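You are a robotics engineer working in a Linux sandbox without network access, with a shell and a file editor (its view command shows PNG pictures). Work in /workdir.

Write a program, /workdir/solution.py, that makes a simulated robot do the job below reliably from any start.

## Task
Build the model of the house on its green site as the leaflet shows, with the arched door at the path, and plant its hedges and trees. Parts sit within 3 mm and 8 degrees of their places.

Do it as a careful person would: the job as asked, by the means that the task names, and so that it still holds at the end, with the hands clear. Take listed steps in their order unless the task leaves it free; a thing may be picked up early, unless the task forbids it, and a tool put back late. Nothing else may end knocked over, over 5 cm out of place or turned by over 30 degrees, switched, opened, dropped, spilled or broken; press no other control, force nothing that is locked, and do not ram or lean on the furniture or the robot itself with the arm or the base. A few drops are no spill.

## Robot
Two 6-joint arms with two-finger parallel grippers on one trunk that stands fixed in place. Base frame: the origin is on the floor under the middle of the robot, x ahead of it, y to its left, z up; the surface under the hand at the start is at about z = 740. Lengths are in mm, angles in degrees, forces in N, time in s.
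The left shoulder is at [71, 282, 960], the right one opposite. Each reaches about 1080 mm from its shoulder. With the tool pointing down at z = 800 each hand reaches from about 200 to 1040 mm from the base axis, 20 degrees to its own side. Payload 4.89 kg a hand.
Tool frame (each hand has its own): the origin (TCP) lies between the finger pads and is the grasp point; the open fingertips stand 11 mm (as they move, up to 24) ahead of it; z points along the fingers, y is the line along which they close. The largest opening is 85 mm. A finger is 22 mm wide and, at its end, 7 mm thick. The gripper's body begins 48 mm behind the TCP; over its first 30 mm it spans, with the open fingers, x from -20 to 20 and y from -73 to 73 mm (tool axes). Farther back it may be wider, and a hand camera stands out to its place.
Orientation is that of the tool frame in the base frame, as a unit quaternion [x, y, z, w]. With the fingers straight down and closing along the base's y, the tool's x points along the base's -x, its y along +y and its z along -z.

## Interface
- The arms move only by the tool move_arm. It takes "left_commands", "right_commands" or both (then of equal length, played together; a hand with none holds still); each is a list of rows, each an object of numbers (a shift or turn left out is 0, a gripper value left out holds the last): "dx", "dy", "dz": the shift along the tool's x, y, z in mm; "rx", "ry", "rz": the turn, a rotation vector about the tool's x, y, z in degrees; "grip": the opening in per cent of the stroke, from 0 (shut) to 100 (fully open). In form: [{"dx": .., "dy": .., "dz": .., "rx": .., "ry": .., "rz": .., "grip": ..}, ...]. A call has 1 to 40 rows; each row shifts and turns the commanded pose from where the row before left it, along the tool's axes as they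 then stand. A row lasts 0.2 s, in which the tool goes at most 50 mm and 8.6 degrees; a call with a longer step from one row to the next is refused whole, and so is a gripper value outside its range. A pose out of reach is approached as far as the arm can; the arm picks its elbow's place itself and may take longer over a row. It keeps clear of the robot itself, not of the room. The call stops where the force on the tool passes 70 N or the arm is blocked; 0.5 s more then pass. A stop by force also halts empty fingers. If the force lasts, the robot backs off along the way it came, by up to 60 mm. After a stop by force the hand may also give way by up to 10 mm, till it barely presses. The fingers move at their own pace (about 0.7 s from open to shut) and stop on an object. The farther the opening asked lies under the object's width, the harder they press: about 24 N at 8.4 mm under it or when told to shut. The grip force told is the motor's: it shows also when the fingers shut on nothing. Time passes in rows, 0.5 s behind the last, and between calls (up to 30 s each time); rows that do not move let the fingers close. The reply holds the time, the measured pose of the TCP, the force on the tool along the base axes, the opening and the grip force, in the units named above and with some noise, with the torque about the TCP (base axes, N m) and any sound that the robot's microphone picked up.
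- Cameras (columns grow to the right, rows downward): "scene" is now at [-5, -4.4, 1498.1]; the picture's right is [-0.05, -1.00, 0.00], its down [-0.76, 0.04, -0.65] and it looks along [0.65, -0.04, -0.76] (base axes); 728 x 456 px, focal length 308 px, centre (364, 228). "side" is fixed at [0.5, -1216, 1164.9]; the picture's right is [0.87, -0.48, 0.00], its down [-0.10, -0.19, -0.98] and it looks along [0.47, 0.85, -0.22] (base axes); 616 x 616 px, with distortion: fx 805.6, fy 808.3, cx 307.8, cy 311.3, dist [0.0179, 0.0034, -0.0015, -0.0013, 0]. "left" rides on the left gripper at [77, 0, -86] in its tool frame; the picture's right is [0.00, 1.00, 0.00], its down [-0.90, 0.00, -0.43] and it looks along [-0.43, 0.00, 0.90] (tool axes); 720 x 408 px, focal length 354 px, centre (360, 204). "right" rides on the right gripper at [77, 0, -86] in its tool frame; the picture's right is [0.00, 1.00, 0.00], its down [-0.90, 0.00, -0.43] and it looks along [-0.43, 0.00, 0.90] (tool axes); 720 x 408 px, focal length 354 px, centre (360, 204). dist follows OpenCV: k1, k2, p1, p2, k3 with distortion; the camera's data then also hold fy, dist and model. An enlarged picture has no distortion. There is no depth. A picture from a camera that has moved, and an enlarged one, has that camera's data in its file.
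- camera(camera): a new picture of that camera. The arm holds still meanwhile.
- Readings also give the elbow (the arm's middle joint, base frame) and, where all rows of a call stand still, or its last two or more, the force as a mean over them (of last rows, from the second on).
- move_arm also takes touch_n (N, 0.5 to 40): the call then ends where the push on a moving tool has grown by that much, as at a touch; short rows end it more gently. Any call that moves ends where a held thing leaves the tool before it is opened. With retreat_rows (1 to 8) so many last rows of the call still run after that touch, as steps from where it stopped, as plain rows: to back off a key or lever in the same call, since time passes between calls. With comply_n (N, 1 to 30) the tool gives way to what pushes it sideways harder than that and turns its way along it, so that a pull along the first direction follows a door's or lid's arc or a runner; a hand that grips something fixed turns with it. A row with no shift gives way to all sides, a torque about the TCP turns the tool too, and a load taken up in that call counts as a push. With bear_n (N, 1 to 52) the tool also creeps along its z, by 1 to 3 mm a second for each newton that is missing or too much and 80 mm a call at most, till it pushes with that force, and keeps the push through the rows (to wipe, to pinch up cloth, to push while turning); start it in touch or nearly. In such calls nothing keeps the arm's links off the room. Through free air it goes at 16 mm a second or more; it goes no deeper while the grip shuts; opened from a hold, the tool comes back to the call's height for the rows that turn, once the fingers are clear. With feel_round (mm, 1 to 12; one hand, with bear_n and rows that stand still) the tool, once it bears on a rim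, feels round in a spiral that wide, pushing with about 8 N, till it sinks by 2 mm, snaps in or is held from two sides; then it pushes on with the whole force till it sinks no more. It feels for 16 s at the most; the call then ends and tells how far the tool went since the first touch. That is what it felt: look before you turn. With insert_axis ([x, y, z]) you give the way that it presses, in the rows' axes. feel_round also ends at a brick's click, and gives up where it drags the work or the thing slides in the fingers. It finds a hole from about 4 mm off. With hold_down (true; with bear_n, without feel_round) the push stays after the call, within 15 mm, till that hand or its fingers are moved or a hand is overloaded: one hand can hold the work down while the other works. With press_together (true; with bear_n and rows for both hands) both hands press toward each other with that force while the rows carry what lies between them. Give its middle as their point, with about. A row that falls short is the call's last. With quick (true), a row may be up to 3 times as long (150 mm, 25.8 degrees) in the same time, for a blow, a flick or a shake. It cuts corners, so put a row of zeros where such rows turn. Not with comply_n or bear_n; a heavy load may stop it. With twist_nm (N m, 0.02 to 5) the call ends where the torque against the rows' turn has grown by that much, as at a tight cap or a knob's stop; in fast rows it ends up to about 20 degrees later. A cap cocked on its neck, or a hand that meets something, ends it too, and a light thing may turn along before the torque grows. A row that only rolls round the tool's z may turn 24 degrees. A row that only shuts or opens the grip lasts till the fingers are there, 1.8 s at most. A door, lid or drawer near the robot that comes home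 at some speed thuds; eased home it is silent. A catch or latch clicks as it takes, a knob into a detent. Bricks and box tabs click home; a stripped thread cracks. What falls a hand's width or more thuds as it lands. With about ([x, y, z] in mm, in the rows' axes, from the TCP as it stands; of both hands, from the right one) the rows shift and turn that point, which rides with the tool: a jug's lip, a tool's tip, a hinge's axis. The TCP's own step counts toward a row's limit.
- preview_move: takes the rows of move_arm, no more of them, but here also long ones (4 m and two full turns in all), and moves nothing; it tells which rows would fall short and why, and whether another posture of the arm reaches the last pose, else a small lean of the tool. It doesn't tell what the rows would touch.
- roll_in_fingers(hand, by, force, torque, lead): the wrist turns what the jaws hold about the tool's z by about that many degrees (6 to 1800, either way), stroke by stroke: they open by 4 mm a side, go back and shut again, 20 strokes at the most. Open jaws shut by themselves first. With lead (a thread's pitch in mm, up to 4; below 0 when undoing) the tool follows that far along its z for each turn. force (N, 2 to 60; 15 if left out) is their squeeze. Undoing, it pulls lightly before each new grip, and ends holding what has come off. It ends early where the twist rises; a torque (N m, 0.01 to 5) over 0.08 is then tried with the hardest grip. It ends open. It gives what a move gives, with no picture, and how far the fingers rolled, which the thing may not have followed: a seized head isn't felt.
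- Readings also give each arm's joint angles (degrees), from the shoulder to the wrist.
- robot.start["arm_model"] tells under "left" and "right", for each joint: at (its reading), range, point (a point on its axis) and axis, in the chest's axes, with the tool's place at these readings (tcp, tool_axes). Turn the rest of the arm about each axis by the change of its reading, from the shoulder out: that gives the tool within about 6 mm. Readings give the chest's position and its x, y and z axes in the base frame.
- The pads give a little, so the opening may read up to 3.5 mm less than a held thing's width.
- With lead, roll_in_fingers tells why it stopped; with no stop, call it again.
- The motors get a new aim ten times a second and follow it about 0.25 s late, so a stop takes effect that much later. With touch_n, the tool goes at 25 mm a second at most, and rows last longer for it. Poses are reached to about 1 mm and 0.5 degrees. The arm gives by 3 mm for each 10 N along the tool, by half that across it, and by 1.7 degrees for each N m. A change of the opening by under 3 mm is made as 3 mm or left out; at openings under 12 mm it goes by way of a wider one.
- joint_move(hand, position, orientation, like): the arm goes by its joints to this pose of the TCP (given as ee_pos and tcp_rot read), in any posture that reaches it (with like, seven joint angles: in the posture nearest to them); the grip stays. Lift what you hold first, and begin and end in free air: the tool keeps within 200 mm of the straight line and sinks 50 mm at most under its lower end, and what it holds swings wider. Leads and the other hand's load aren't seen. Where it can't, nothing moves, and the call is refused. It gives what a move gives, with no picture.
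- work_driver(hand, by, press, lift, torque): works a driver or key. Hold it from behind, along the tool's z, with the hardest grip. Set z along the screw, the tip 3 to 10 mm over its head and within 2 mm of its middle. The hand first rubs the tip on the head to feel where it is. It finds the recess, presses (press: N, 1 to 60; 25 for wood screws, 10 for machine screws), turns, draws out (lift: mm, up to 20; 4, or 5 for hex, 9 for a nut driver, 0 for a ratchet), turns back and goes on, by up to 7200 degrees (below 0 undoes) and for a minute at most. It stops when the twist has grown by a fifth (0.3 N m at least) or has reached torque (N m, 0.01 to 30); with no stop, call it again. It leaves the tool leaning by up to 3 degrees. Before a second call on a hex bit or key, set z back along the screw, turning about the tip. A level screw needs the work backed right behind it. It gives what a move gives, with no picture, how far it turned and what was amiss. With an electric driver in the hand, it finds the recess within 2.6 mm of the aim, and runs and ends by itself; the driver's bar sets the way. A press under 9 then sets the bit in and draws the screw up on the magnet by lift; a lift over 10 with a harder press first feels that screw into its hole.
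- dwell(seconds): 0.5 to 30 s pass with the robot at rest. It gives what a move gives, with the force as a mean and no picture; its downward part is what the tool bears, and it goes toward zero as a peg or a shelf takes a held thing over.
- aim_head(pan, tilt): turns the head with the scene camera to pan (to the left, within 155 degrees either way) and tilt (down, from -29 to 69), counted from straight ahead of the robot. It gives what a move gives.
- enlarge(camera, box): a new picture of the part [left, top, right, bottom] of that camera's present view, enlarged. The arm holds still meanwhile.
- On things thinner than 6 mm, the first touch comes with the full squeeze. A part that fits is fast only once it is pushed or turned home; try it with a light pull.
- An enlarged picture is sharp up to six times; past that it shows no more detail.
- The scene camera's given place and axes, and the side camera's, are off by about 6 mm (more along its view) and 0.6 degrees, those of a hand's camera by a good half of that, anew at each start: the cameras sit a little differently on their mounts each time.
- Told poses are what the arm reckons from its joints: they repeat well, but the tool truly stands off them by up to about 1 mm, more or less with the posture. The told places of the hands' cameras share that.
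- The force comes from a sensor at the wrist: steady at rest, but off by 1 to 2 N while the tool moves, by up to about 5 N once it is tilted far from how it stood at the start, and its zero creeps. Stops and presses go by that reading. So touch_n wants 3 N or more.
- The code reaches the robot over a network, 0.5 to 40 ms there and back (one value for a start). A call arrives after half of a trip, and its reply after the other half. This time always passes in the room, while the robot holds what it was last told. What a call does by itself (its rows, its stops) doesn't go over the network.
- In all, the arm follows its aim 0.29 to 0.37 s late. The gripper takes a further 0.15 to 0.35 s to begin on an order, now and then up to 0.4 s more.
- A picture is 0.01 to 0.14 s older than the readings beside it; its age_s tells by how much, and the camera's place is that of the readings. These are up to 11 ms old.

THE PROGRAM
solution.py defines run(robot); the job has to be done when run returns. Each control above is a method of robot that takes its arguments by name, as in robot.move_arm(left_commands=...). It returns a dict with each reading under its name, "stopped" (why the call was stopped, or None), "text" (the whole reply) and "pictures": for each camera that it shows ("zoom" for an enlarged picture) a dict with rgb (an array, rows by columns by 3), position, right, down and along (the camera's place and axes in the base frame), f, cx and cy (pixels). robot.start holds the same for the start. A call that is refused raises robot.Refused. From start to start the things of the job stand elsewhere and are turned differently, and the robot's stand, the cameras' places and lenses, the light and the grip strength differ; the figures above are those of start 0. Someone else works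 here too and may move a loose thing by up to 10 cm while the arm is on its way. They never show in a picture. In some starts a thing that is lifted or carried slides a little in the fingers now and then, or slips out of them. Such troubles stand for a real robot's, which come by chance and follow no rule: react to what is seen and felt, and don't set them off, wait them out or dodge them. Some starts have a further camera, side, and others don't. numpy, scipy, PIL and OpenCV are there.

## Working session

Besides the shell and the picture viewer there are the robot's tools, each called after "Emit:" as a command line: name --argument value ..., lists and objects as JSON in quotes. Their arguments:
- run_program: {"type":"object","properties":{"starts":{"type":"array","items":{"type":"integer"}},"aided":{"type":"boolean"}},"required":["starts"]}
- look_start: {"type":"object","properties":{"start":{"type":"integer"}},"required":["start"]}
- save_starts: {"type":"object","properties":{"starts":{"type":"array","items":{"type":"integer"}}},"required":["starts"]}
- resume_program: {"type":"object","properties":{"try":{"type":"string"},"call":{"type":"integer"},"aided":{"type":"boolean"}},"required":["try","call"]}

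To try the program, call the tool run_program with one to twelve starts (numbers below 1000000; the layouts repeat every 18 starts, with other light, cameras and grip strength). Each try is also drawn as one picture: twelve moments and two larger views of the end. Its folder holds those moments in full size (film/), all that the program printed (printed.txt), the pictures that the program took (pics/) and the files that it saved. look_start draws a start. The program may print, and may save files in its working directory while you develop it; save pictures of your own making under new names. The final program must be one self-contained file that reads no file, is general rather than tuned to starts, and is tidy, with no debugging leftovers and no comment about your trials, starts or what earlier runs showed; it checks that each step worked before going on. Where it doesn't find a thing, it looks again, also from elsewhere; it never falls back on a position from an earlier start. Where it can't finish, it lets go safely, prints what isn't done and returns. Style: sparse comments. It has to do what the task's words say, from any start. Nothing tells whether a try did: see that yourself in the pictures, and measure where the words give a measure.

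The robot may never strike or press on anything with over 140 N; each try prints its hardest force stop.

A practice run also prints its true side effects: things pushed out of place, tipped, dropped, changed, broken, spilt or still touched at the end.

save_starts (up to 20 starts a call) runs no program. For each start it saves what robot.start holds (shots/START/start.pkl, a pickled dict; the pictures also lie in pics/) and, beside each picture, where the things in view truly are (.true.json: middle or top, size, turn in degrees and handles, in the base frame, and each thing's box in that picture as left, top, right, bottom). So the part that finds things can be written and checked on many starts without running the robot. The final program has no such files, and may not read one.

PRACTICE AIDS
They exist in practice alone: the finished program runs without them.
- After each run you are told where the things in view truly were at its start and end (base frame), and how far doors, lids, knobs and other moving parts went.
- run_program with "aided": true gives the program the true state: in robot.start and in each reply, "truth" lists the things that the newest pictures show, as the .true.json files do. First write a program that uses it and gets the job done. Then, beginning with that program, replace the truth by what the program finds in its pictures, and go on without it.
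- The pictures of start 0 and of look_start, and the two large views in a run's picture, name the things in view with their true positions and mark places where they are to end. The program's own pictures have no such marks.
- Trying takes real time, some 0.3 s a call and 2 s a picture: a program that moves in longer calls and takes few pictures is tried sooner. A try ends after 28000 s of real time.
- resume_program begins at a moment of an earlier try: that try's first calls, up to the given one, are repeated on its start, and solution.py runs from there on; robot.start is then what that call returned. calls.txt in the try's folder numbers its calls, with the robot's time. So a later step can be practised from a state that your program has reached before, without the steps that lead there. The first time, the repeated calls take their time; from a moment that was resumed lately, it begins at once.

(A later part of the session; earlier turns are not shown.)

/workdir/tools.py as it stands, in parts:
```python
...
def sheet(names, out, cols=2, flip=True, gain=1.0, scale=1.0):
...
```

```bash
cd /workdir && ls && cat src/a_core.py
```

```text
cal7.pkl
cal7b.pkl
dimfit.py
exp_base.py
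explore_base.py
fit2.py
fit3.py
fit_site.py
pics
runs
shots
solution.py
src
start0
t.py
tools.py
v
"""Builds the house model: finds each part by fitting its 3D shape to pictures, then sets it in by sight and touch."""
import itertools

import cv2
import numpy as np
from scipy.spatial import ConvexHull, cKDTree
from scipy.spatial.transform import Rotation

X, Y, Z = np.eye(3)


# ---------------------------------------------------------------- poses

def unit(v):
    v = np.asarray(v, float)
    return v / np.maximum(np.linalg.norm(v, axis=-1, keepdims=True), 1e-12)


def shift(*v):
    T = np.eye(4)
    T[:3, 3] = v[0] if len(v) == 1 else v
    return T


def turn(axis, degrees):
    T = np.eye(4)
    T[:3, :3] = Rotation.from_rotvec(unit(axis) * degrees, degrees=True).as_matrix()
    return T


def inv(T):
    out = np.eye(4)
    out[:3, :3] = T[:3, :3].T
    out[:3, 3] = -T[:3, :3].T @ T[:3, 3]
    return out


def apply(T, points):
    return np.asarray(points, float) @ T[:3, :3].T + T[:3, 3]


def twist(T):
    """Shift in mm and rotation vector in degrees."""
    return np.r_[T[:3, 3], Rotation.from_matrix(T[:3, :3]).as_rotvec(degrees=True)]


def untwist(v):
    T = shift(v[:3])
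    T[:3, :3] = Rotation.from_rotvec(v[3:], degrees=True).as_matrix()
    return T


def gap(A, B):
    v = twist(inv(A) @ B)
    return np.linalg.norm(v[:3]), np.linalg.norm(v[3:])


def angle(a, b):
    return np.degrees(np.arccos(np.clip(unit(a) @ unit(b), -1, 1)))


def align(a, b):
    """The smallest rotation that takes direction a to b."""
    axis = np.cross(a, b)
    return turn(axis if np.linalg.norm(axis) > 1e-9 else np.cross(a, [0.3, 0.5, 0.8]), angle(a, b))


def heading(v):
    return np.degrees(np.arctan2(v[1], v[0]))


def placed(T, point):
    out = T.copy()
    out[:3, 3] = point
    return out


class Frame:
    """A pose that a fit may adjust, given relative to its parent."""

    def __init__(self, T=None, parent=None):
        self.T = np.eye(4) if T is None else T.copy()
        self.parent = parent

    @property
    def world(self):
        return self.T if self.parent is None else self.parent.world @ self.T

    def chain(self):
        return [self] + (self.parent.chain() if self.parent else [])


# ---------------------------------------------------------------- shapes

def hull_planes(points):
    return np.unique(ConvexHull(points).equations.round(5), axis=0)


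def corners(x, y, z):
    return np.array(list(itertools.product(x, y, z)), float)


def span(middle, size):
    return middle - size / 2, middle + size / 2


class Shape:
    """Convex solids that hide things, edge points to fit, and coloured surface points."""

    def __init__(self):
        self.solids = []
        self.edges = np.zeros((0, 14))  # point, direction, two face normals, sharp, number
        self.skin = np.zeros((0, 6))  # point, normal
        self.paint = np.zeros(0, 'U8')

    def solid(self, points):
        points = np.asarray(points, float)
        middle = (points.min(0) + points.max(0)) / 2
        self.solids.append((hull_planes(points), middle, np.linalg.norm(points - middle, axis=1).max(), points))
        return self

    def edge(self, a, b, n1, n2=None, sharp=True, trim=1.0, joined=False):
        a, b = np.asarray(a, float), np.asarray(b, float)
        length = np.linalg.norm(b - a)
        trim = min(trim, length / 3)
        count = max(1, int(round(length - 2 * trim)))
        at = (trim + (np.arange(count) + 0.5) * (length - 2 * trim) / count) / length
        number = self.edges[-1, 13] + (not joined) if len(self.edges) else 0
        rest = np.r_[unit(b - a), unit(n1), unit(n1 if n2 is None else n2), sharp, number]
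        self.edges = np.vstack([self.edges, np.c_[a + at[:, None] * (b - a), np.tile(rest, (count, 1))]])
        return self

    def outline(self, points, normal, closed=True):
        points = list(points)
        for a, b in zip(points, points[1:] + points[:1] * closed):
            self.edge(a, b, normal)
        return self

    def rect(self, x, y, z):
        return self.outline([(x[0], y[0], z), (x[1], y[0], z), (x[1], y[1], z), (x[0], y[1], z)], Z)

    def ring(self, x, y, z, r, n1=Z, side=None):
        for k in range(24):
            a, b, m = (np.array([np.cos(t), np.sin(t), 0]) for t in (np.array([0, 1, 0.5]) + k) * np.pi / 12)
            n2 = None if side is None else m * side[0] + Z * side[1]
            self.edge((x, y, z) + a * r * 1.005, (x, y, z) + b * r * 1.005, n1, n2, trim=0, joined=k > 0)
        return self

    def dots(self, points, normals, colour):
        points = np.reshape(points, (-1, 3))
        if colour:
            self.skin = np.vstack([self.skin, np.c_[points, np.broadcast_to(normals, points.shape)]])
            self.paint = np.r_[self.paint, [colour] * len(points)]
        return self

    def patch(self, x, y, z, normal, colour):
        def spread(lo, hi):
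            count = int(np.clip((hi - lo) // 6, 1, 7))
            return lo + (np.arange(count) + 0.5) * (hi - lo) / count
        return self.dots(corners(spread(*x), spread(*y), spread(*z)), normal, colour)

    def box(self, x, y, z, colour=None, foot=True):
        limits = np.array([x, y, z], float)
        self.solid(corners(x, y, z))
        for k in range(3):
            i, j = (k + 1) % 3, (k + 2) % 3
            for si, sj in itertools.product((0, 1), repeat=2):
                a = limits[:, 0].copy()
                a[i], a[j] = limits[i, si], limits[j, sj]
                b = a.copy()
                b[k] = limits[k, 1]
                if foot or b[2] > limits[2, 0]:
                    self.edge(a, b, np.eye(3)[i] * (2 * si - 1), np.eye(3)[j] * (2 * sj - 1))
            for side in (0, 1):
                face = limits.copy()
                face[k] = limits[k, side]
                self.patch(*face, np.eye(3)[k] * (2 * side - 1), colour)
        return self

    def lathe(self, profile, colour=None, rims=(True, True)):
        """A convex body of revolution about z from (z, radius) pairs."""
        t = np.arange(36) * np.pi / 18
        out = np.c_[np.cos(t), np.sin(t), 0 * t]
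        self.solid([d * r + Z * z for z, r in profile for d in out[::3]])
        for (z0, r0), (z1, r1) in zip(profile, profile[1:]):
            normals = unit((out + np.roll(out, 1, 0)) / 2 * (z1 - z0) + Z * (r0 - r1))
            for k, d in enumerate(out):
                self.edge(d * r0 + Z * z0, d * r1 + Z * z1, normals[k], normals[(k + 1) % 36], False, 0.6, k > 0)
            count = max(1, int((z1 - z0) // 8))
            for f in (np.arange(count) + 0.5) / count:
                self.dots(out[::4] * (r0 + f * (r1 - r0)) + Z * (z0 + f * (z1 - z0)), normals[::4], colour)
        for wanted, (z, r), normal in zip(rims, (profile[0], profile[-1]), (-Z, Z)):
            if wanted:
                self.ring(0, 0, z, r, normal, (1, 0))
                self.dots((0, 0, z), normal, colour)
        return self

    @property
    def hull(self):
        return np.vstack([solid[3] for solid in self.solids])


class Body(Frame):
    """A shape at a pose; a body with a ball adds that sphere's outline to its edges."""

    def __init__(self, shape, T=None, parent=None):
        super().__init__(T, parent)
        self.shape = shape


def hidden(points, eye, bodies, skip=0.7):
    """Which of the points are hidden from the eye by the bodies."""
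    out = np.zeros(len(points), bool)
    ways = eye - points
    far = np.linalg.norm(ways, axis=1)
    ways = ways / far[:, None]
    for body in bodies:
        W = body.world
        p, d = apply(inv(W), points), ways @ W[:3, :3]
        for planes, middle, radius, _ in body.shape.solids:
            to = middle - p
            along = (to * d).sum(1)
            near = np.flatnonzero(((to * to).sum(1) - along ** 2 < radius ** 2) & (along > -radius) & ~out)
            if len(near):
                height = p[near] @ planes[:, :3].T + planes[:, 3] + 0.15
                rate = d[near] @ planes[:, :3].T
                t = -height / np.where(np.abs(rate) < 1e-9, 1e-9, rate)
                enter = np.maximum(np.where(rate <= -1e-9, t, -np.inf).max(1), skip)
                leave = np.minimum(np.where(rate > -1e-9, t, np.inf).min(1), far[near])
                out[near[leave > enter]] = True
    return out


# ---------------------------------------------------------------- pictures

class View:
    """One picture; its camera is the told pose, then a slack of its own, then the mount's correction."""

    def __init__(self, picture, mount, covers=()):
        axes = np.c_[picture['right'], picture['down'], picture['along']]
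        self.told = shift(picture['position'])
        self.told[:3, :3] = Rotation.from_matrix(axes).as_matrix()
        self.slack = Frame(self.told)
        self.mount = mount
        self.f, self.centre = float(picture['f']), np.array([picture['cx'], picture['cy']], float)
        self.rgb = np.asarray(picture['rgb'])[:, :, :3]
        self.size = np.array(self.rgb.shape[1::-1])
        self.covers = list(covers)
        self.cache = {}

    @property
    def world(self):
        return self.slack.T @ self.mount.T

    @property
    def eye(self):
        return self.world[:3, 3]

    def project(self, points):
        q = apply(inv(self.world), points)
        return self.centre + self.f * q[..., :2] / np.maximum(q[..., 2:], 1.0)

    def inside(self, uv, margin=2):
        return ((uv > margin) & (uv < self.size - margin)).all(-1)

    def rays(self, uv):
        q = (np.asarray(uv, float) - self.centre) / self.f
        return np.concatenate([q, np.ones_like(q[..., :1])], -1) @ self.world[:3, :3].T

    def ground(self, uv, z):
        rays = self.rays(uv)
        return self.eye + rays * (z - self.eye[2]) / np.minimum(rays[..., 2:], -1e-6)

    def cached(self, key, make):
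        if key not in self.cache:
            self.cache[key] = make()
        return self.cache[key]

    @property
    def smooth(self):
        return self.cached('smooth', lambda: cv2.GaussianBlur(self.rgb.astype(np.float32), (0, 0), 0.7))

    @property
    def grain(self):
        def measure():
            step = (self.smooth[:, 2:] - self.smooth[:, :-2])[::3, ::3] / 2
            return max(0.4, float(np.median(np.linalg.norm(step, axis=-1))))
        return self.cached('grain', measure)

    def sample(self, image, uv):
        flat = (uv.reshape(-1, 2) - 0.5).astype(np.float32)
        flat = np.pad(flat, ((0, -len(flat) % 1024), (0, 0))).reshape(-1, 1024, 2)
        got = cv2.remap(image, flat, None, cv2.INTER_LINEAR, borderMode=cv2.BORDER_REPLICATE)
        return got.reshape(-1, *image.shape[2:])[:uv.size // 2].reshape(uv.shape[:-1] + image.shape[2:])

    def outline(self, body, others=(), spacing=5.0, apart=2.5):
        """The body's visible edge points: in its own frame, in the picture, their normals there, and edge numbers."""
        W, e = body.world, body.shape.edges
        to_eye = apply(inv(W), self.eye) - e[:, :3]
        first, second = (to_eye * e[:, 6:9]).sum(1) > 0, (to_eye * e[:, 9:12]).sum(1) > 0
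        e = e[np.where(e[:, 12] > 0, first | second, first ^ second)]
        e = np.vstack([e, self.horizon(body)])
        uv = self.project(apply(W, e[:, :3]))
        keep = self.inside(uv, 4)
        e, uv = e[keep], uv[keep]
        along = unit(self.project(apply(W, e[:, :3] + 0.1 * e[:, 3:6])) - uv)
        cell = np.floor(uv / min(spacing, 2.5)).astype(np.int64)
        keep = np.unique(e[:, 13].astype(np.int64) * 1000000 + cell[:, 0] * 1000 + cell[:, 1], return_index=True)[1]
        covers = [body] + [b for b in list(others) + self.covers if b is not body]
        keep = keep[~hidden(apply(W, e[keep, :3]), self.eye, covers)]
        e, uv, along = e[keep], uv[keep], along[keep]
        keep = np.ones(len(e), bool)
        if apart and len(e):
            i, j = cKDTree(uv).query_pairs(apart + 1.5, output_type='ndarray').T
            across = np.abs(along[i, 0] * (uv[j] - uv[i])[:, 1] - along[i, 1] * (uv[j] - uv[i])[:, 0])
            crowded = (e[i, 13] != e[j, 13]) & (np.abs((along[i] * along[j]).sum(1)) > 0.9) & (across > 0.6) & (across < apart)
            keep[i[crowded]] = keep[j[crowded]] = False
        e, uv, along = e[keep], uv[keep], along[keep]
        cell = np.floor(uv / spacing).astype(np.int64)
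        keep = np.unique(e[:, 13].astype(np.int64) * 1000000 + cell[:, 0] * 1000 + cell[:, 1], return_index=True)[1]
        return e[keep, :3], uv[keep], along[keep] @ [[0, 1], [-1, 0]], e[keep, 13]

    def horizon(self, body):
        if not hasattr(body.shape, 'ball'):
            return np.zeros((0, 14))
        middle, radius = body.shape.ball
        to_eye = apply(inv(body.world), self.eye) - middle
        far = np.linalg.norm(to_eye)
        a = unit(np.cross(to_eye, [0.3, 0.5, 0.8]))
        b = np.cross(unit(to_eye), a)
        t = np.linspace(0, 2 * np.pi, 90, endpoint=False)[:, None]
        points = middle + to_eye * (radius / far) ** 2 + (a * np.cos(t) + b * np.sin(t)) * radius * np.sqrt(max(0, 1 - (radius / far) ** 2))
        return np.c_[points, b * np.cos(t) - a * np.sin(t), np.zeros((90, 7)), np.full(90, 9999)]

    def steps(self, uv, normals, reach, count=3):
        """Offsets along the normals to the strongest colour steps near each point, and their strengths."""
        s = np.arange(-int(reach) - 2, int(reach) + 3)
        along = normals @ [[0, -1], [1, 0]]
        grid = uv[:, None, None] + s[:, None, None] * normals[:, None, None] + np.array([-1.8, -0.6, 0.6, 1.8])[:, None] * along[:, None, None]
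        profile = self.sample(self.smooth, grid).mean(2)
        slope = np.linalg.norm(profile[:, 2:] - profile[:, :-2], axis=-1) / 2
        left, mid, right = slope[:, :-2], slope[:, 1:-1], slope[:, 2:]
        peak = np.where((mid >= left) & (mid > right) & (mid > 1.7 * self.grain), mid, 0)
        peak[peak < 0.15 * peak.max(1, keepdims=True)] = 0
        offset = s[2:-2] + 0.5 * (left - right) / np.minimum(left - 2 * mid + right, -1e-6)
        best = np.argsort(-peak, 1)[:, :count]
        strength = np.take_along_axis(peak, best, 1) / self.grain
        return np.where(strength > 0, np.take_along_axis(offset, best, 1), 1e3), strength


class Result:
    def __init__(self):
        self.seen = {}  # (view, body): points looked for, points found
        self.spread = {}  # frame: covariance of its twist

    def share(self, body=None, view=None):
        rows = [n for (v, b), n in self.seen.items() if body in (None, b) and view in (None, v)]
        return sum(n[1] for n in rows) / max(1, sum(n[0] for n in rows))

    def found(self, body=None, view=None):
        return sum(n[1] for (v, b), n in self.seen.items() if body in (None, b) and view in (None, v))


def fit(pairs, free, others=(), reaches=(8, 4, 2.5), spacing=5.0):
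    """Moves the free frames till the edges of each (view, body) pair lie on the picture's.

    free maps a frame to how far its twist may stray: six deviations, or a 6 x 6 information matrix.
    """
    frames = list(free)
    starts = [f.T.copy() for f in frames]
    stiffness = [np.diag(np.asarray(s, float) ** -2) if np.ndim(s) == 1 else s for s in free.values()]
    size = 6 * len(frames)
    H = np.eye(size)
    result = Result()
    for reach in reaches:
        marks = []
        for view, body in pairs:
            points, uv, normals, _ = view.outline(body, others, spacing)
            if len(points):
                marks.append((view, body, points, uv, normals) + view.steps(uv, normals, reach + 1))
        for round_ in range(6):
            scale = max(0.7, reach * 0.6 * 0.75 ** round_)
            H, g = np.zeros((size, size)), np.zeros(size)
            for view, body, points, uv, normals, offsets, strength in marks:
                P, C = apply(body.world, points), view.world
                q = apply(inv(C), P)
                misses = ((view.project(P) - uv) * normals).sum(1)[:, None] - offsets
                like = np.minimum(strength / 6, 1) * (strength / np.maximum(strength[:, :1], 1e-6)) ** 0.3 / (1 + (misses / scale) ** 2) ** 2
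                pick = like.argmax(1)[:, None]
                miss, weight = np.take_along_axis(misses, pick, 1)[:, 0], np.take_along_axis(like, pick, 1)[:, 0]
                pull = np.c_[normals, -(normals * q[:, :2]).sum(1) / q[:, 2]] * (view.f / q[:, 2:]) @ C[:3, :3].T
                J = np.zeros((len(P), size))
                links = [(f, f.world, 1) for f in body.chain()] + [(view.slack, view.slack.T, -1), (view.mount, C, -1)]
                for frame, W, sign in links:
                    if frame in free:
                        local = sign * pull @ W[:3, :3]
                        k = 6 * frames.index(frame)
                        J[:, k:k + 6] += np.c_[local, np.radians(np.cross(apply(inv(W), P), local))]
                H += J.T @ (J * weight[:, None])
                g += J.T @ (weight * np.clip(miss, -50, 50))
                result.seen[view, body] = len(P), int((np.abs(misses).min(1) < 1.3).sum())
            for k, (frame, start, K) in enumerate(zip(frames, starts, stiffness)):
                H[6 * k:6 * k + 6, 6 * k:6 * k + 6] += K
                g[6 * k:6 * k + 6] += K @ twist(inv(start) @ frame.T)
            if frames:
                for frame, step in zip(frames, np.linalg.solve(H, -g).reshape(-1, 6)):
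                    frame.T = frame.T @ untwist(step)
    covariance = np.linalg.inv(H) if frames else H
    result.spread = {f: covariance[6 * k:6 * k + 6, 6 * k:6 * k + 6] for k, f in enumerate(frames)}
    return result
```

```bash
cd /workdir && cat exp_base.py && ls runs && ls runs/010_start1 && ls runs/010_start1/pics | head -80 && tail -n +1 tools.py
```

```text
import json
def save(name, pic):
    cv2.imwrite(name + '.png', pic['rgb'][:, :, ::-1])
    json.dump({k: (np.asarray(v).tolist()) for k, v in pic.items() if k != 'rgb'}, open(name + '.json', 'w'))
DOWN = turn(Y, 180)
TOOL_CAM = shift(77,0,-86); TOOL_CAM[:3,:3]=np.c_[[0,1,0],[-0.90259,0,-0.43051],[-0.43051,0,0.90259]]
def down(p, yaw=0, tilt=0): return shift(p) @ turn(Z, yaw) @ turn(Y, tilt) @ DOWN
class A:
    def __init__(s, robot, side):
        s.r, s.side = robot, side; s.read(robot.start); s.aim = s.pose.copy()
    def read(s, r):
        s.last = r; s.pose = shift(r[s.side + '_ee_pos']); s.pose[:3, :3] = Rotation.from_quat(r[s.side + '_tcp_rot']).as_matrix()
    def go(s, *Ts, speed=45, rest=0, **k):
        rows = []; P = s.aim
        for T in Ts:
            v = twist(inv(P) @ T); n = int(max(np.linalg.norm(v[:3]) / speed, np.linalg.norm(v[3:]) / 8)) + 1
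            Q = P
            for i in range(n):
                N = P @ untwist(v * (i + 1) / n); rows.append(dict(zip(('dx', 'dy', 'dz', 'rx', 'ry', 'rz'), map(float, twist(inv(Q) @ N))))); Q = N
            P = T
        rows += [{}] * rest
        for i in range(0, len(rows), 40):
            s.read(s.r.move_arm(**{s.side + '_commands': rows[i:i + 40]}, **k))
        s.aim = P
        if s.last['stopped'] or gap(s.pose, P)[0] > 4:
            if not k: print('SHORT', P[:3, 3], s.pose[:3, 3], s.last['text'].split('\n')[0])
            s.aim = s.pose.copy()
    def exact(s, T, n=2):
        s.go(T, rest=2)
        for _ in range(n):
            d, a = gap(s.pose, T)
            if d > .6 or a > .3:
                s.aim = s.pose.copy(); s.go(T, rest=2)
    def grip(s, mm):
        s.read(s.r.move_arm(**{s.side + '_commands': [dict(grip=mm / .85), {}]}))
    def pr(s, tag):
        r = s.last; h = s.side
        print(tag, r['clock'], r[h+'_ee_pos'], r[h+'_tcp_rot'], 'F', r[h+'_force'], r[h+'_wrist_torque'], 'w', r[h+'_gripper_width'], r[h+'_finger_force'], [l[:getattr(s,'cut',30)] for l in r['text'].split('\n') if not l.startswith(('left_','right_','clock','chest','head','left j','right j'))])
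    def look(s, target, dist, yaw, pitch):
        T = down((0, 0, 0), yaw, 25.5 - pitch); s.go(placed(T, target - apply(T @ TOOL_CAM, Z * dist)), rest=3)
    def snap(s, name, z=1, at=(360, 204)):
        if z == 1: pic = s.r.camera(camera=s.side)['pictures'][s.side]
        else: pic = s.r.enlarge(camera=s.side, box=[at[0] - 360 / z, at[1] - 204 / z, at[0] + 360 / z, at[1] + 204 / z])['pictures']['zoom']
        save(name, pic)
def truth(r, name):
    return [(t['centre'], t['yaw'], t['tilt']) for t in r['truth'] if t['name'] == name]
002_start1
003_start1
004_start1
005_start1
006_start1
007_start1
008_start1
009_start1
010_start1
arched_a.json
arched_a.png
arched_b.json
arched_b.png
calls.txt
film
film.png
low_a.json
low_a.png
part_a.json
part_a.png
pics
printed.txt
slat_a.json
slat_a.png
slat_b.json
slat_b.png
solution.py
sslat_a.json
sslat_a.png
stone_a.json
stone_a.png
stone_b.json
stone_b.png
tall_a.json
tall_a.png
tall_b.json
tall_b.png
white_a.json
white_a.png
000_left.json
000_left.png
000_right.json
000_right.png
000_scene.json
000_scene.png
000_side.json
000_side.png
018_zoom.json
018_zoom.png
021_zoom.json
021_zoom.png
052_zoom.json
052_zoom.png
055_zoom.json
055_zoom.png
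086_zoom.json
086_zoom.png
089_zoom.json
089_zoom.png
117_zoom.json
117_zoom.png
149_zoom.json
149_zoom.png
152_zoom.json
152_zoom.png
181_zoom.json
181_zoom.png
206_zoom.json
206_zoom.png
237_zoom.json
237_zoom.png
import numpy as np, cv2, json
def load(name):
    d = json.load(open(name + '.json')); d = {k: (np.array(v) if isinstance(v, list) else v) for k, v in d.items()}
    d['rgb'] = cv2.imread(name + '.png')[:, :, ::-1].copy(); return d
def proj(p, P):
    d = np.asarray(P, float) - p['position']; z = d @ p['along']
    return np.stack([p['cx'] + p['f'] * (d @ p['right']) / z, p['cy'] + p['f'] * (d @ p['down']) / z], -1)
def back(p, uv, z):
    uv = np.asarray(uv, float)
    r = p['along'] + (uv[..., :1] - p['cx']) / p['f'] * p['right'] + (uv[..., 1:] - p['cy']) / p['f'] * p['down']
    return p['position'] + r * ((z - p['position'][2]) / r[..., 2:])
def ortho(ps, z, x0, x1, y0, y1, s=4, grid=10):
    xs = x1 - (np.arange(int((x1 - x0) * s)) + .5) / s; ys = y1 - (np.arange(int((y1 - y0) * s)) + .5) / s
    X, Y = np.meshgrid(xs, ys, indexing='ij'); P = np.stack([X, Y, np.full_like(X, z)], -1)
    out = np.zeros(X.shape + (3,), np.uint8)
    for p in ps:
        uv = (proj(p, P) - .5).astype(np.float32); h, w = p['rgb'].shape[:2]
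        m = (uv[..., 0] >= -.5) & (uv[..., 0] <= w - .5) & (uv[..., 1] >= -.5) & (uv[..., 1] <= h - .5)
        out[m] = cv2.remap(p['rgb'], uv[..., 0], uv[..., 1], cv2.INTER_LINEAR, borderMode=cv2.BORDER_REPLICATE)[m]
    out = out[:, :, ::-1].copy()
    if grid:
        for x in range(int(np.ceil(x0 / grid)) * grid, int(x1), grid):
            r = int((x1 - x) * s); cv2.line(out, (0, r), (8, r), (0, 255, 255)); cv2.putText(out, str(x), (10, r + 4), 0, .4, (0, 255, 255))
        for y in range(int(np.ceil(y0 / grid)) * grid, int(y1), grid):
            c = int((y1 - y) * s); cv2.line(out, (c, 0), (c, 8), (0, 255, 255)); cv2.putText(out, str(y), (c - 12, 20), 0, .35, (0, 255, 255))
    return out
def sheet(names, out, cols=2, flip=True, gain=1.0, scale=1.0):
    ims = []
    for n in names:
        im = cv2.imread(n if n.endswith('.png') else n + '.png')
        if flip: im = im[::-1, ::-1]
        im = (255 * (im / 255.) ** (1 / gain)).astype(np.uint8)
        im = cv2.resize(im, (int(720*scale), int(408*scale)), interpolation=cv2.INTER_AREA)
        cv2.putText(im, n.split('/')[-1], (5, 15), 0, .5, (0, 255, 255)); ims.append(im)
    while len(ims) % cols: ims.append(np.zeros_like(ims[0]))
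    cv2.imwrite(out, np.vstack([np.hstack(ims[i:i + cols]) for i in range(0, len(ims), cols)]))
```

View /workdir/runs/010_start1/film.png

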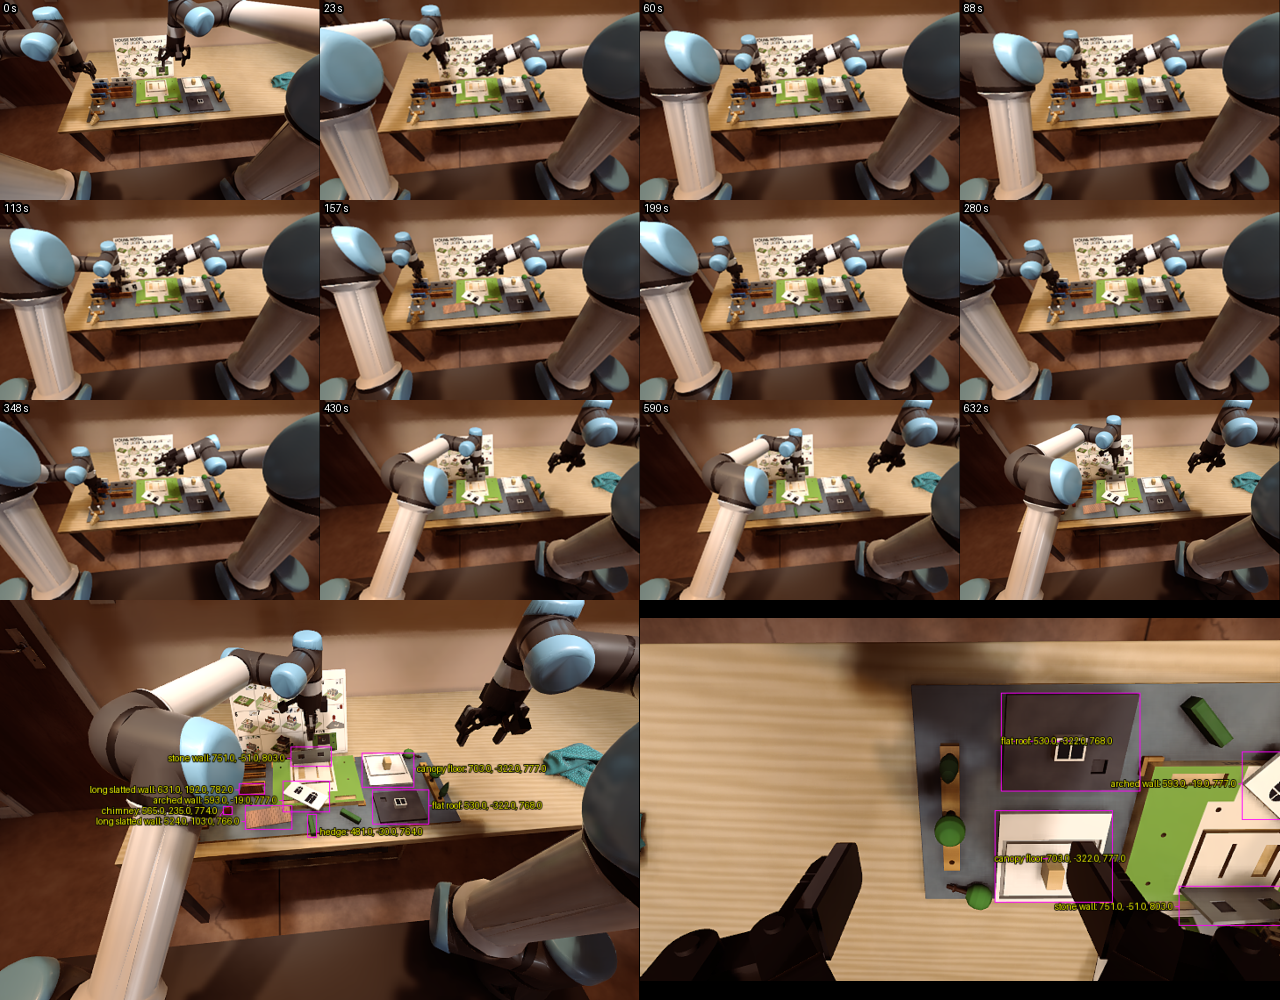

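```bash
cd /workdir && sed -n '/^def run/,$p' runs/010_start1/solution.py; sed -n '/^def cornered/,/^def run/p' runs/010_start1/solution.py; cat runs/010_start1/printed.txt | cut -c1-230 | head -120
```

```text
def run(robot):
    L, R = A(robot, 'left'), A(robot, 'right')
    H = np.array([560, 60, 1010.])
    R.go(down((500, -400, 1050)))
    R.look(H, 220, 90, 90)
    for name, x, y, h in (('arched', 763, 192, 66), ('stone', 720, 192, 66), ('slat', 677, 192, 54), ('white', 763, 334, 66), ('tall', 720, 334, 66), ('sslat', 677, 334, 54), ('low', 634, 334, 54), ('part', 591, 334, 58)):
        z = 755 + h + 15
        L.grip(22); L.go(down((x, y, 930), -90)); L.exact(down((x, y, 860), -90)); L.exact(down((x, y, z), -90)); L.grip(0)
        L.go(down((x, y, 930), -90), speed=20)
        L.go(down(H + [0, 0, 45], 0)); L.exact(down(H + [0, 0, 45], 0)); R.snap(name + '_a', 2)
        if name in ('arched', 'stone', 'slat', 'tall'):
            L.go(down(H + [0, 0, 45], -90), down(H + [0, 0, 45], -179), rest=2); R.snap(name + '_b', 2)
        L.go(down((x, y, 930), -90))
        put(L, shift(x, y, 755) @ turn(Z, -90), shift(0, 0, h + 15) @ DOWN, (140 if y < 200 else 60 if name == 'part' else 95, 6), (1, 1), name)
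        L.grip(20); L.go(down((x, y, 930), -90))
    R.go(down((500, -450, 1050)))
    L.grip(22); L.exact(down((720, 192, 860), -90)); L.exact(down((720, 192, 816), -90)); L.grip(0); L.go(down((720, 192, 930), -90), speed=20)
    hold = shift(0, 0, 61) @ DOWN
    G = shift(751, -50, 767) @ turn(Z, -90)
    L.go(G @ shift(0, 0, 90) @ hold)
    for e in [(0, 0, 0, 0), (.8, .8, 0, 0), (-.8, .8, 0, 0), (.8, -.8, 0, 0), (-.8, -.8, 0, 0), (0, 0, .7, 0), (0, 0, -.7, 0), (0, 0, 0, .6), (0, 0, 0, -.6), (0, 1.3, 0, 0), (0, -1.3, 0, 0), (1.3, 0, 0, 0), (-1.3, 0, 0, 0), (0, 0, 0, 0)]:
        put(L, G @ shift(e[:3]) @ turn(Z, e[3]), hold, (140, 6), (1, 1), str(e), True)
        L.aim = L.pose.copy(); T = L.aim
        L.go(shift(0, 0, 12) @ T, speed=4)
    put(L, G, hold, (140, 6), (1, 1), 'last'); L.grip(16); L.go(shift(0, 0, 80) @ L.aim)
def put(L, G, hold, size, signs, tag, verbose=False):
    f = lambda o, e, k: cornered(G, size, signs, 7, o, e, k) @ hold
    L.exact(f(1.2, -8, 1)); L.exact(f(1.2, -2.5, 1)); out = []
    F0 = np.array(L.last['left_force'])
    for step in ((1.2, 1.5, 1), (-.8, 1.8, 1), (-.6, 3, 0), (0, 4, 0)):
        v = gap(L.aim, f(*step))
        L.go(*[L.aim @ untwist(twist(inv(L.aim) @ f(*step)) * (i + 1) / 5) for i in range(5)], rest=2)
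        out.append((np.array(L.last['left_force']) - F0).round(1).tolist())
    L.go(f(0, 10, 0), speed=1, touch_n=5)
    print(tag, out, twist(inv(G) @ L.pose @ inv(hold)).round(1).tolist())
def cornered(G, size, signs, depth, o, e, k, rise=4.5, roll=5):
    c = np.array([signs[0] * size[0] / 2, signs[1] * size[1] / 2, 0])
    pitch = np.degrees(rise / size[0])
    return G @ shift(c + [-signs[0] * o, -signs[1] * o, depth - e]) @ turn(Y, signs[0] * pitch * k) @ turn(X, -signs[1] * roll * k) @ shift(-c)
def run(robot):
SHORT [ 560.   60. 1055.] [677.9 137.  982.4] clock: 22.8
arched [[-0.6, -1.1, 0.2], [-0.2, -0.6, -0.3], [0.2, -0.5, -0.2], [-0.2, -0.5, 0.3]] [0.2, 1.1, -3.1, -0.1, 0.1, -0.0]
stone [[0.2, 0.2, 0.4], [-0.6, 1.0, 0.4], [-0.8, -0.1, 0.1], [-0.1, 0.1, 0.3]] [0.6, 0.8, 0.3, -0.2, -0.3, -0.2]
slat [[-0.3, -0.6, -0.2], [-0.4, -0.5, -0.2], [-0.4, -0.6, -0.2], [-0.5, -0.6, 0.2]] [-0.8, 0.2, -3.1, -0.2, 0.3, -0.0]
SHORT [763. 334. 930.] [762.4 333.9 917.4] clock: 160.1
white [[0.2, 0.2, -0.1], [0.5, -0.2, 0.0], [-0.5, 0.0, 0.2], [-0.1, 0.0, 0.8]] [-0.2, 1.3, 3.2, 0.1, 0.1, 0.2]
tall [[-0.1, 0.4, -0.2], [-0.9, 1.9, 0.8], [-0.3, 0.2, 0.5], [-0.8, -0.1, 0.3]] [0.1, 1.1, 0.0, 0.2, -0.1, 0.2]
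sslat [[0.8, 0.1, 0.6], [-1.0, 1.4, 0.1], [0.1, -0.5, 0.7], [0.5, -0.5, 0.2]] [0.6, 0.6, 0.1, -0.0, -0.2, -0.2]
low [[-1.4, -1.5, 2.1], [-1.9, 1.1, -0.6], [-0.7, -0.5, -0.9], [-1.0, -0.5, -0.8]] [-0.5, 0.1, 3.2, -0.3, 0.2, -0.2]
part [[0.7, 0.2, 0.8], [-0.6, 2.4, 0.3], [0.5, 0.7, -0.5], [0.4, 0.6, -0.4]] [-0.2, 0.6, -0.8, -0.0, 0.0, 0.2]
(0, 0, 0, 0) [[-0.3, -0.1, 0.0], [-1.2, 1.8, 1.2], [-1.5, 2.1, 4.3], [-1.1, 2.7, 4.4]] [-1.0, 0.6, 2.3, 0.2, 0.0, 0.1]
(0.8, 0.8, 0, 0) [[-0.7, 0.0, 0.4], [-0.8, -0.3, 0.2], [-1.9, 0.3, 0.1], [-1.3, 0.5, 1.9]] [0.1, -0.5, 2.6, -0.4, -0.2, -0.2]
(-0.8, 0.8, 0, 0) [[0.5, 0.0, 0.3], [-0.4, -0.1, -0.2], [-3.0, -0.2, 0.5], [-1.6, -0.5, 0.0]] [-0.3, -0.2, 2.1, 0.0, 0.0, -0.0]
(0.8, -0.8, 0, 0) [[0.2, 0.1, 0.7], [0.3, -0.2, 0.3], [0.9, 0.4, 0.2], [0.1, 0.2, 1.4]] [0.4, 0.7, 2.6, -0.1, -0.1, 0.1]
(-0.8, -0.8, 0, 0) [[0.2, 0.0, 2.0], [-0.4, 0.1, 0.4], [-0.3, 0.0, 0.5], [-0.3, -0.4, 0.8]] [0.2, 0.7, 2.8, 0.2, 0.0, -0.0]
(0, 0, 0.7, 0) [[-0.3, -0.1, 0.3], [0.0, -0.3, 0.1], [-0.2, -0.1, -0.1], [-0.5, -0.4, 0.2]] [0.6, 0.4, 2.2, 0.2, 0.0, 0.2]
(0, 0, -0.7, 0) [[0.2, 0.1, 2.6], [-0.3, 0.3, 0.0], [-0.3, 0.0, 0.0], [0.2, -0.7, 0.8]] [-0.9, -0.1, 2.9, -0.2, 0.1, -0.0]
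(0, 0, 0, 0.6) [[-0.6, -0.1, 0.0], [-0.5, -0.3, 0.2], [-0.1, -0.2, -0.2], [-0.4, -0.4, 0.2]] [0.5, 0.2, 2.6, -0.2, -0.1, -0.3]
(0, 0, 0, -0.6) [[-0.1, 0.1, -0.4], [-0.7, 0.4, -0.1], [-0.5, 0.3, -1.2], [-0.6, 0.4, 1.3]] [-0.5, -0.1, 2.6, -0.2, -0.0, -0.0]
(0, 1.3, 0, 0) [[0.5, -0.5, 0.0], [-1.6, 0.4, 0.7], [-3.8, -0.7, 0.1], [-2.1, -1.1, -0.2]] [0.2, -0.7, 2.6, -0.5, -0.2, -0.0]
(0, -1.3, 0, 0) [[-0.9, -0.1, 0.4], [-0.4, 0.0, 0.4], [1.7, 0.1, 0.0], [2.3, -0.1, 1.1]] [0.3, 1.1, 2.5, 0.3, -0.3, -0.2]
(1.3, 0, 0, 0) [[-0.4, -0.1, -0.1], [-0.3, 0.4, -0.4], [-1.1, -0.2, -0.9], [-0.9, -0.1, 0.3]] [-0.3, 0.8, 3.0, 0.2, -0.1, 0.2]
(-1.3, 0, 0, 0) [[0.2, 0.2, 0.1], [-0.3, 0.4, 0.5], [0.1, 0.2, -0.2], [0.5, 0.1, 0.0]] [0.4, -0.2, 2.2, -0.1, 0.1, 0.2]
(0, 0, 0, 0) [[0.1, -0.1, 0.7], [-0.2, 0.0, 0.0], [-0.4, 0.4, -0.8], [-0.4, 0.4, 0.9]] [0.7, 0.4, 2.8, 0.2, -0.1, -0.2]
last [[0.3, -0.2, 0.7], [-0.3, 0.0, -0.4], [-0.4, -0.6, -0.8], [-0.5, 0.0, -0.2]] [-0.0, 0.4, 2.8, -0.0, 0.0, 0.3]
```

```bash
cd /workdir && python3 -c "
from tools import *
d='runs/010_start1/'
sheet([d+n for n in ['stone_a','stone_b','arched_a','arched_b','slat_a','slat_b','white_a','tall_a','tall_b','sslat_a','low_a','part_a']],'v/faces.png',cols=3,flip=False,scale=0.75)
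"; head -c 1500 runs/010_start1/calls.txt
```

```text
1 2.1 s move_arm
2 6.2 s move_arm
3 8.1 s move_arm
4 11.2 s move_arm
5 12.7 s move_arm
6 13.9 s move_arm
7 15.2 s move_arm
8 16.5 s move_arm
9 17.8 s move_arm
10 19.5 s move_arm
11 21.2 s move_arm
12 22.8 s move_arm
13 25.3 s move_arm
14 25.3 s enlarge
15 31.2 s move_arm
16 31.2 s enlarge
17 34.3 s move_arm
18 35.8 s move_arm
19 37.1 s move_arm
20 38.4 s move_arm
21 40.5 s move_arm
22 42.6 s move_arm
23 44.6 s move_arm
24 46.7 s move_arm
25 48.8 s move_arm
26 50.3 s move_arm
27 51.6 s move_arm
28 53.3 s move_arm
29 54.2 s move_arm
30 55.7 s move_arm
31 57.0 s move_arm
32 58.3 s move_arm
33 59.5 s move_arm
34 60.8 s move_arm
35 62.5 s move_arm
36 64.2 s move_arm
37 67.3 s move_arm
38 68.6 s move_arm
39 69.8 s move_arm
40 71.1 s move_arm
41 71.2 s enlarge
42 77.1 s move_arm
43 77.1 s enlarge
44 80.2 s move_arm
45 81.7 s move_arm
46 83.0 s move_arm
47 84.2 s move_arm
48 85.5 s move_arm
49 86.8 s move_arm
50 88.1 s move_arm
51 90.2 s move_arm
52 92.3 s move_arm
53 94.3 s move_arm
54 96.4 s move_arm
55 98.6 s move_arm
56 100.1 s move_arm
57 101.4 s move_arm
58 103.1 s move_arm
59 104.0 s move_arm
60 105.5 s move_arm
61 106.8 s move_arm
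62 112.7 s move_arm
63 114.6 s move_arm
64 117.6 s move_arm
65 118.9 s move_arm
66 120.2 s move_arm
67 120.2 s enlarge
68 126.1 s move_arm
69 126.1 s enlarge
70 129.2 s move_arm
71 130.7 s move_arm
72 132.0 s move_arm
73 133.3 s move_arm
74 135.4 s move_arm
75 137.5 s move_arm
76 139.6 s move_arm
77 141.6 s move_arm
78 143.7 s move_arm
79 145.4 s mo
```

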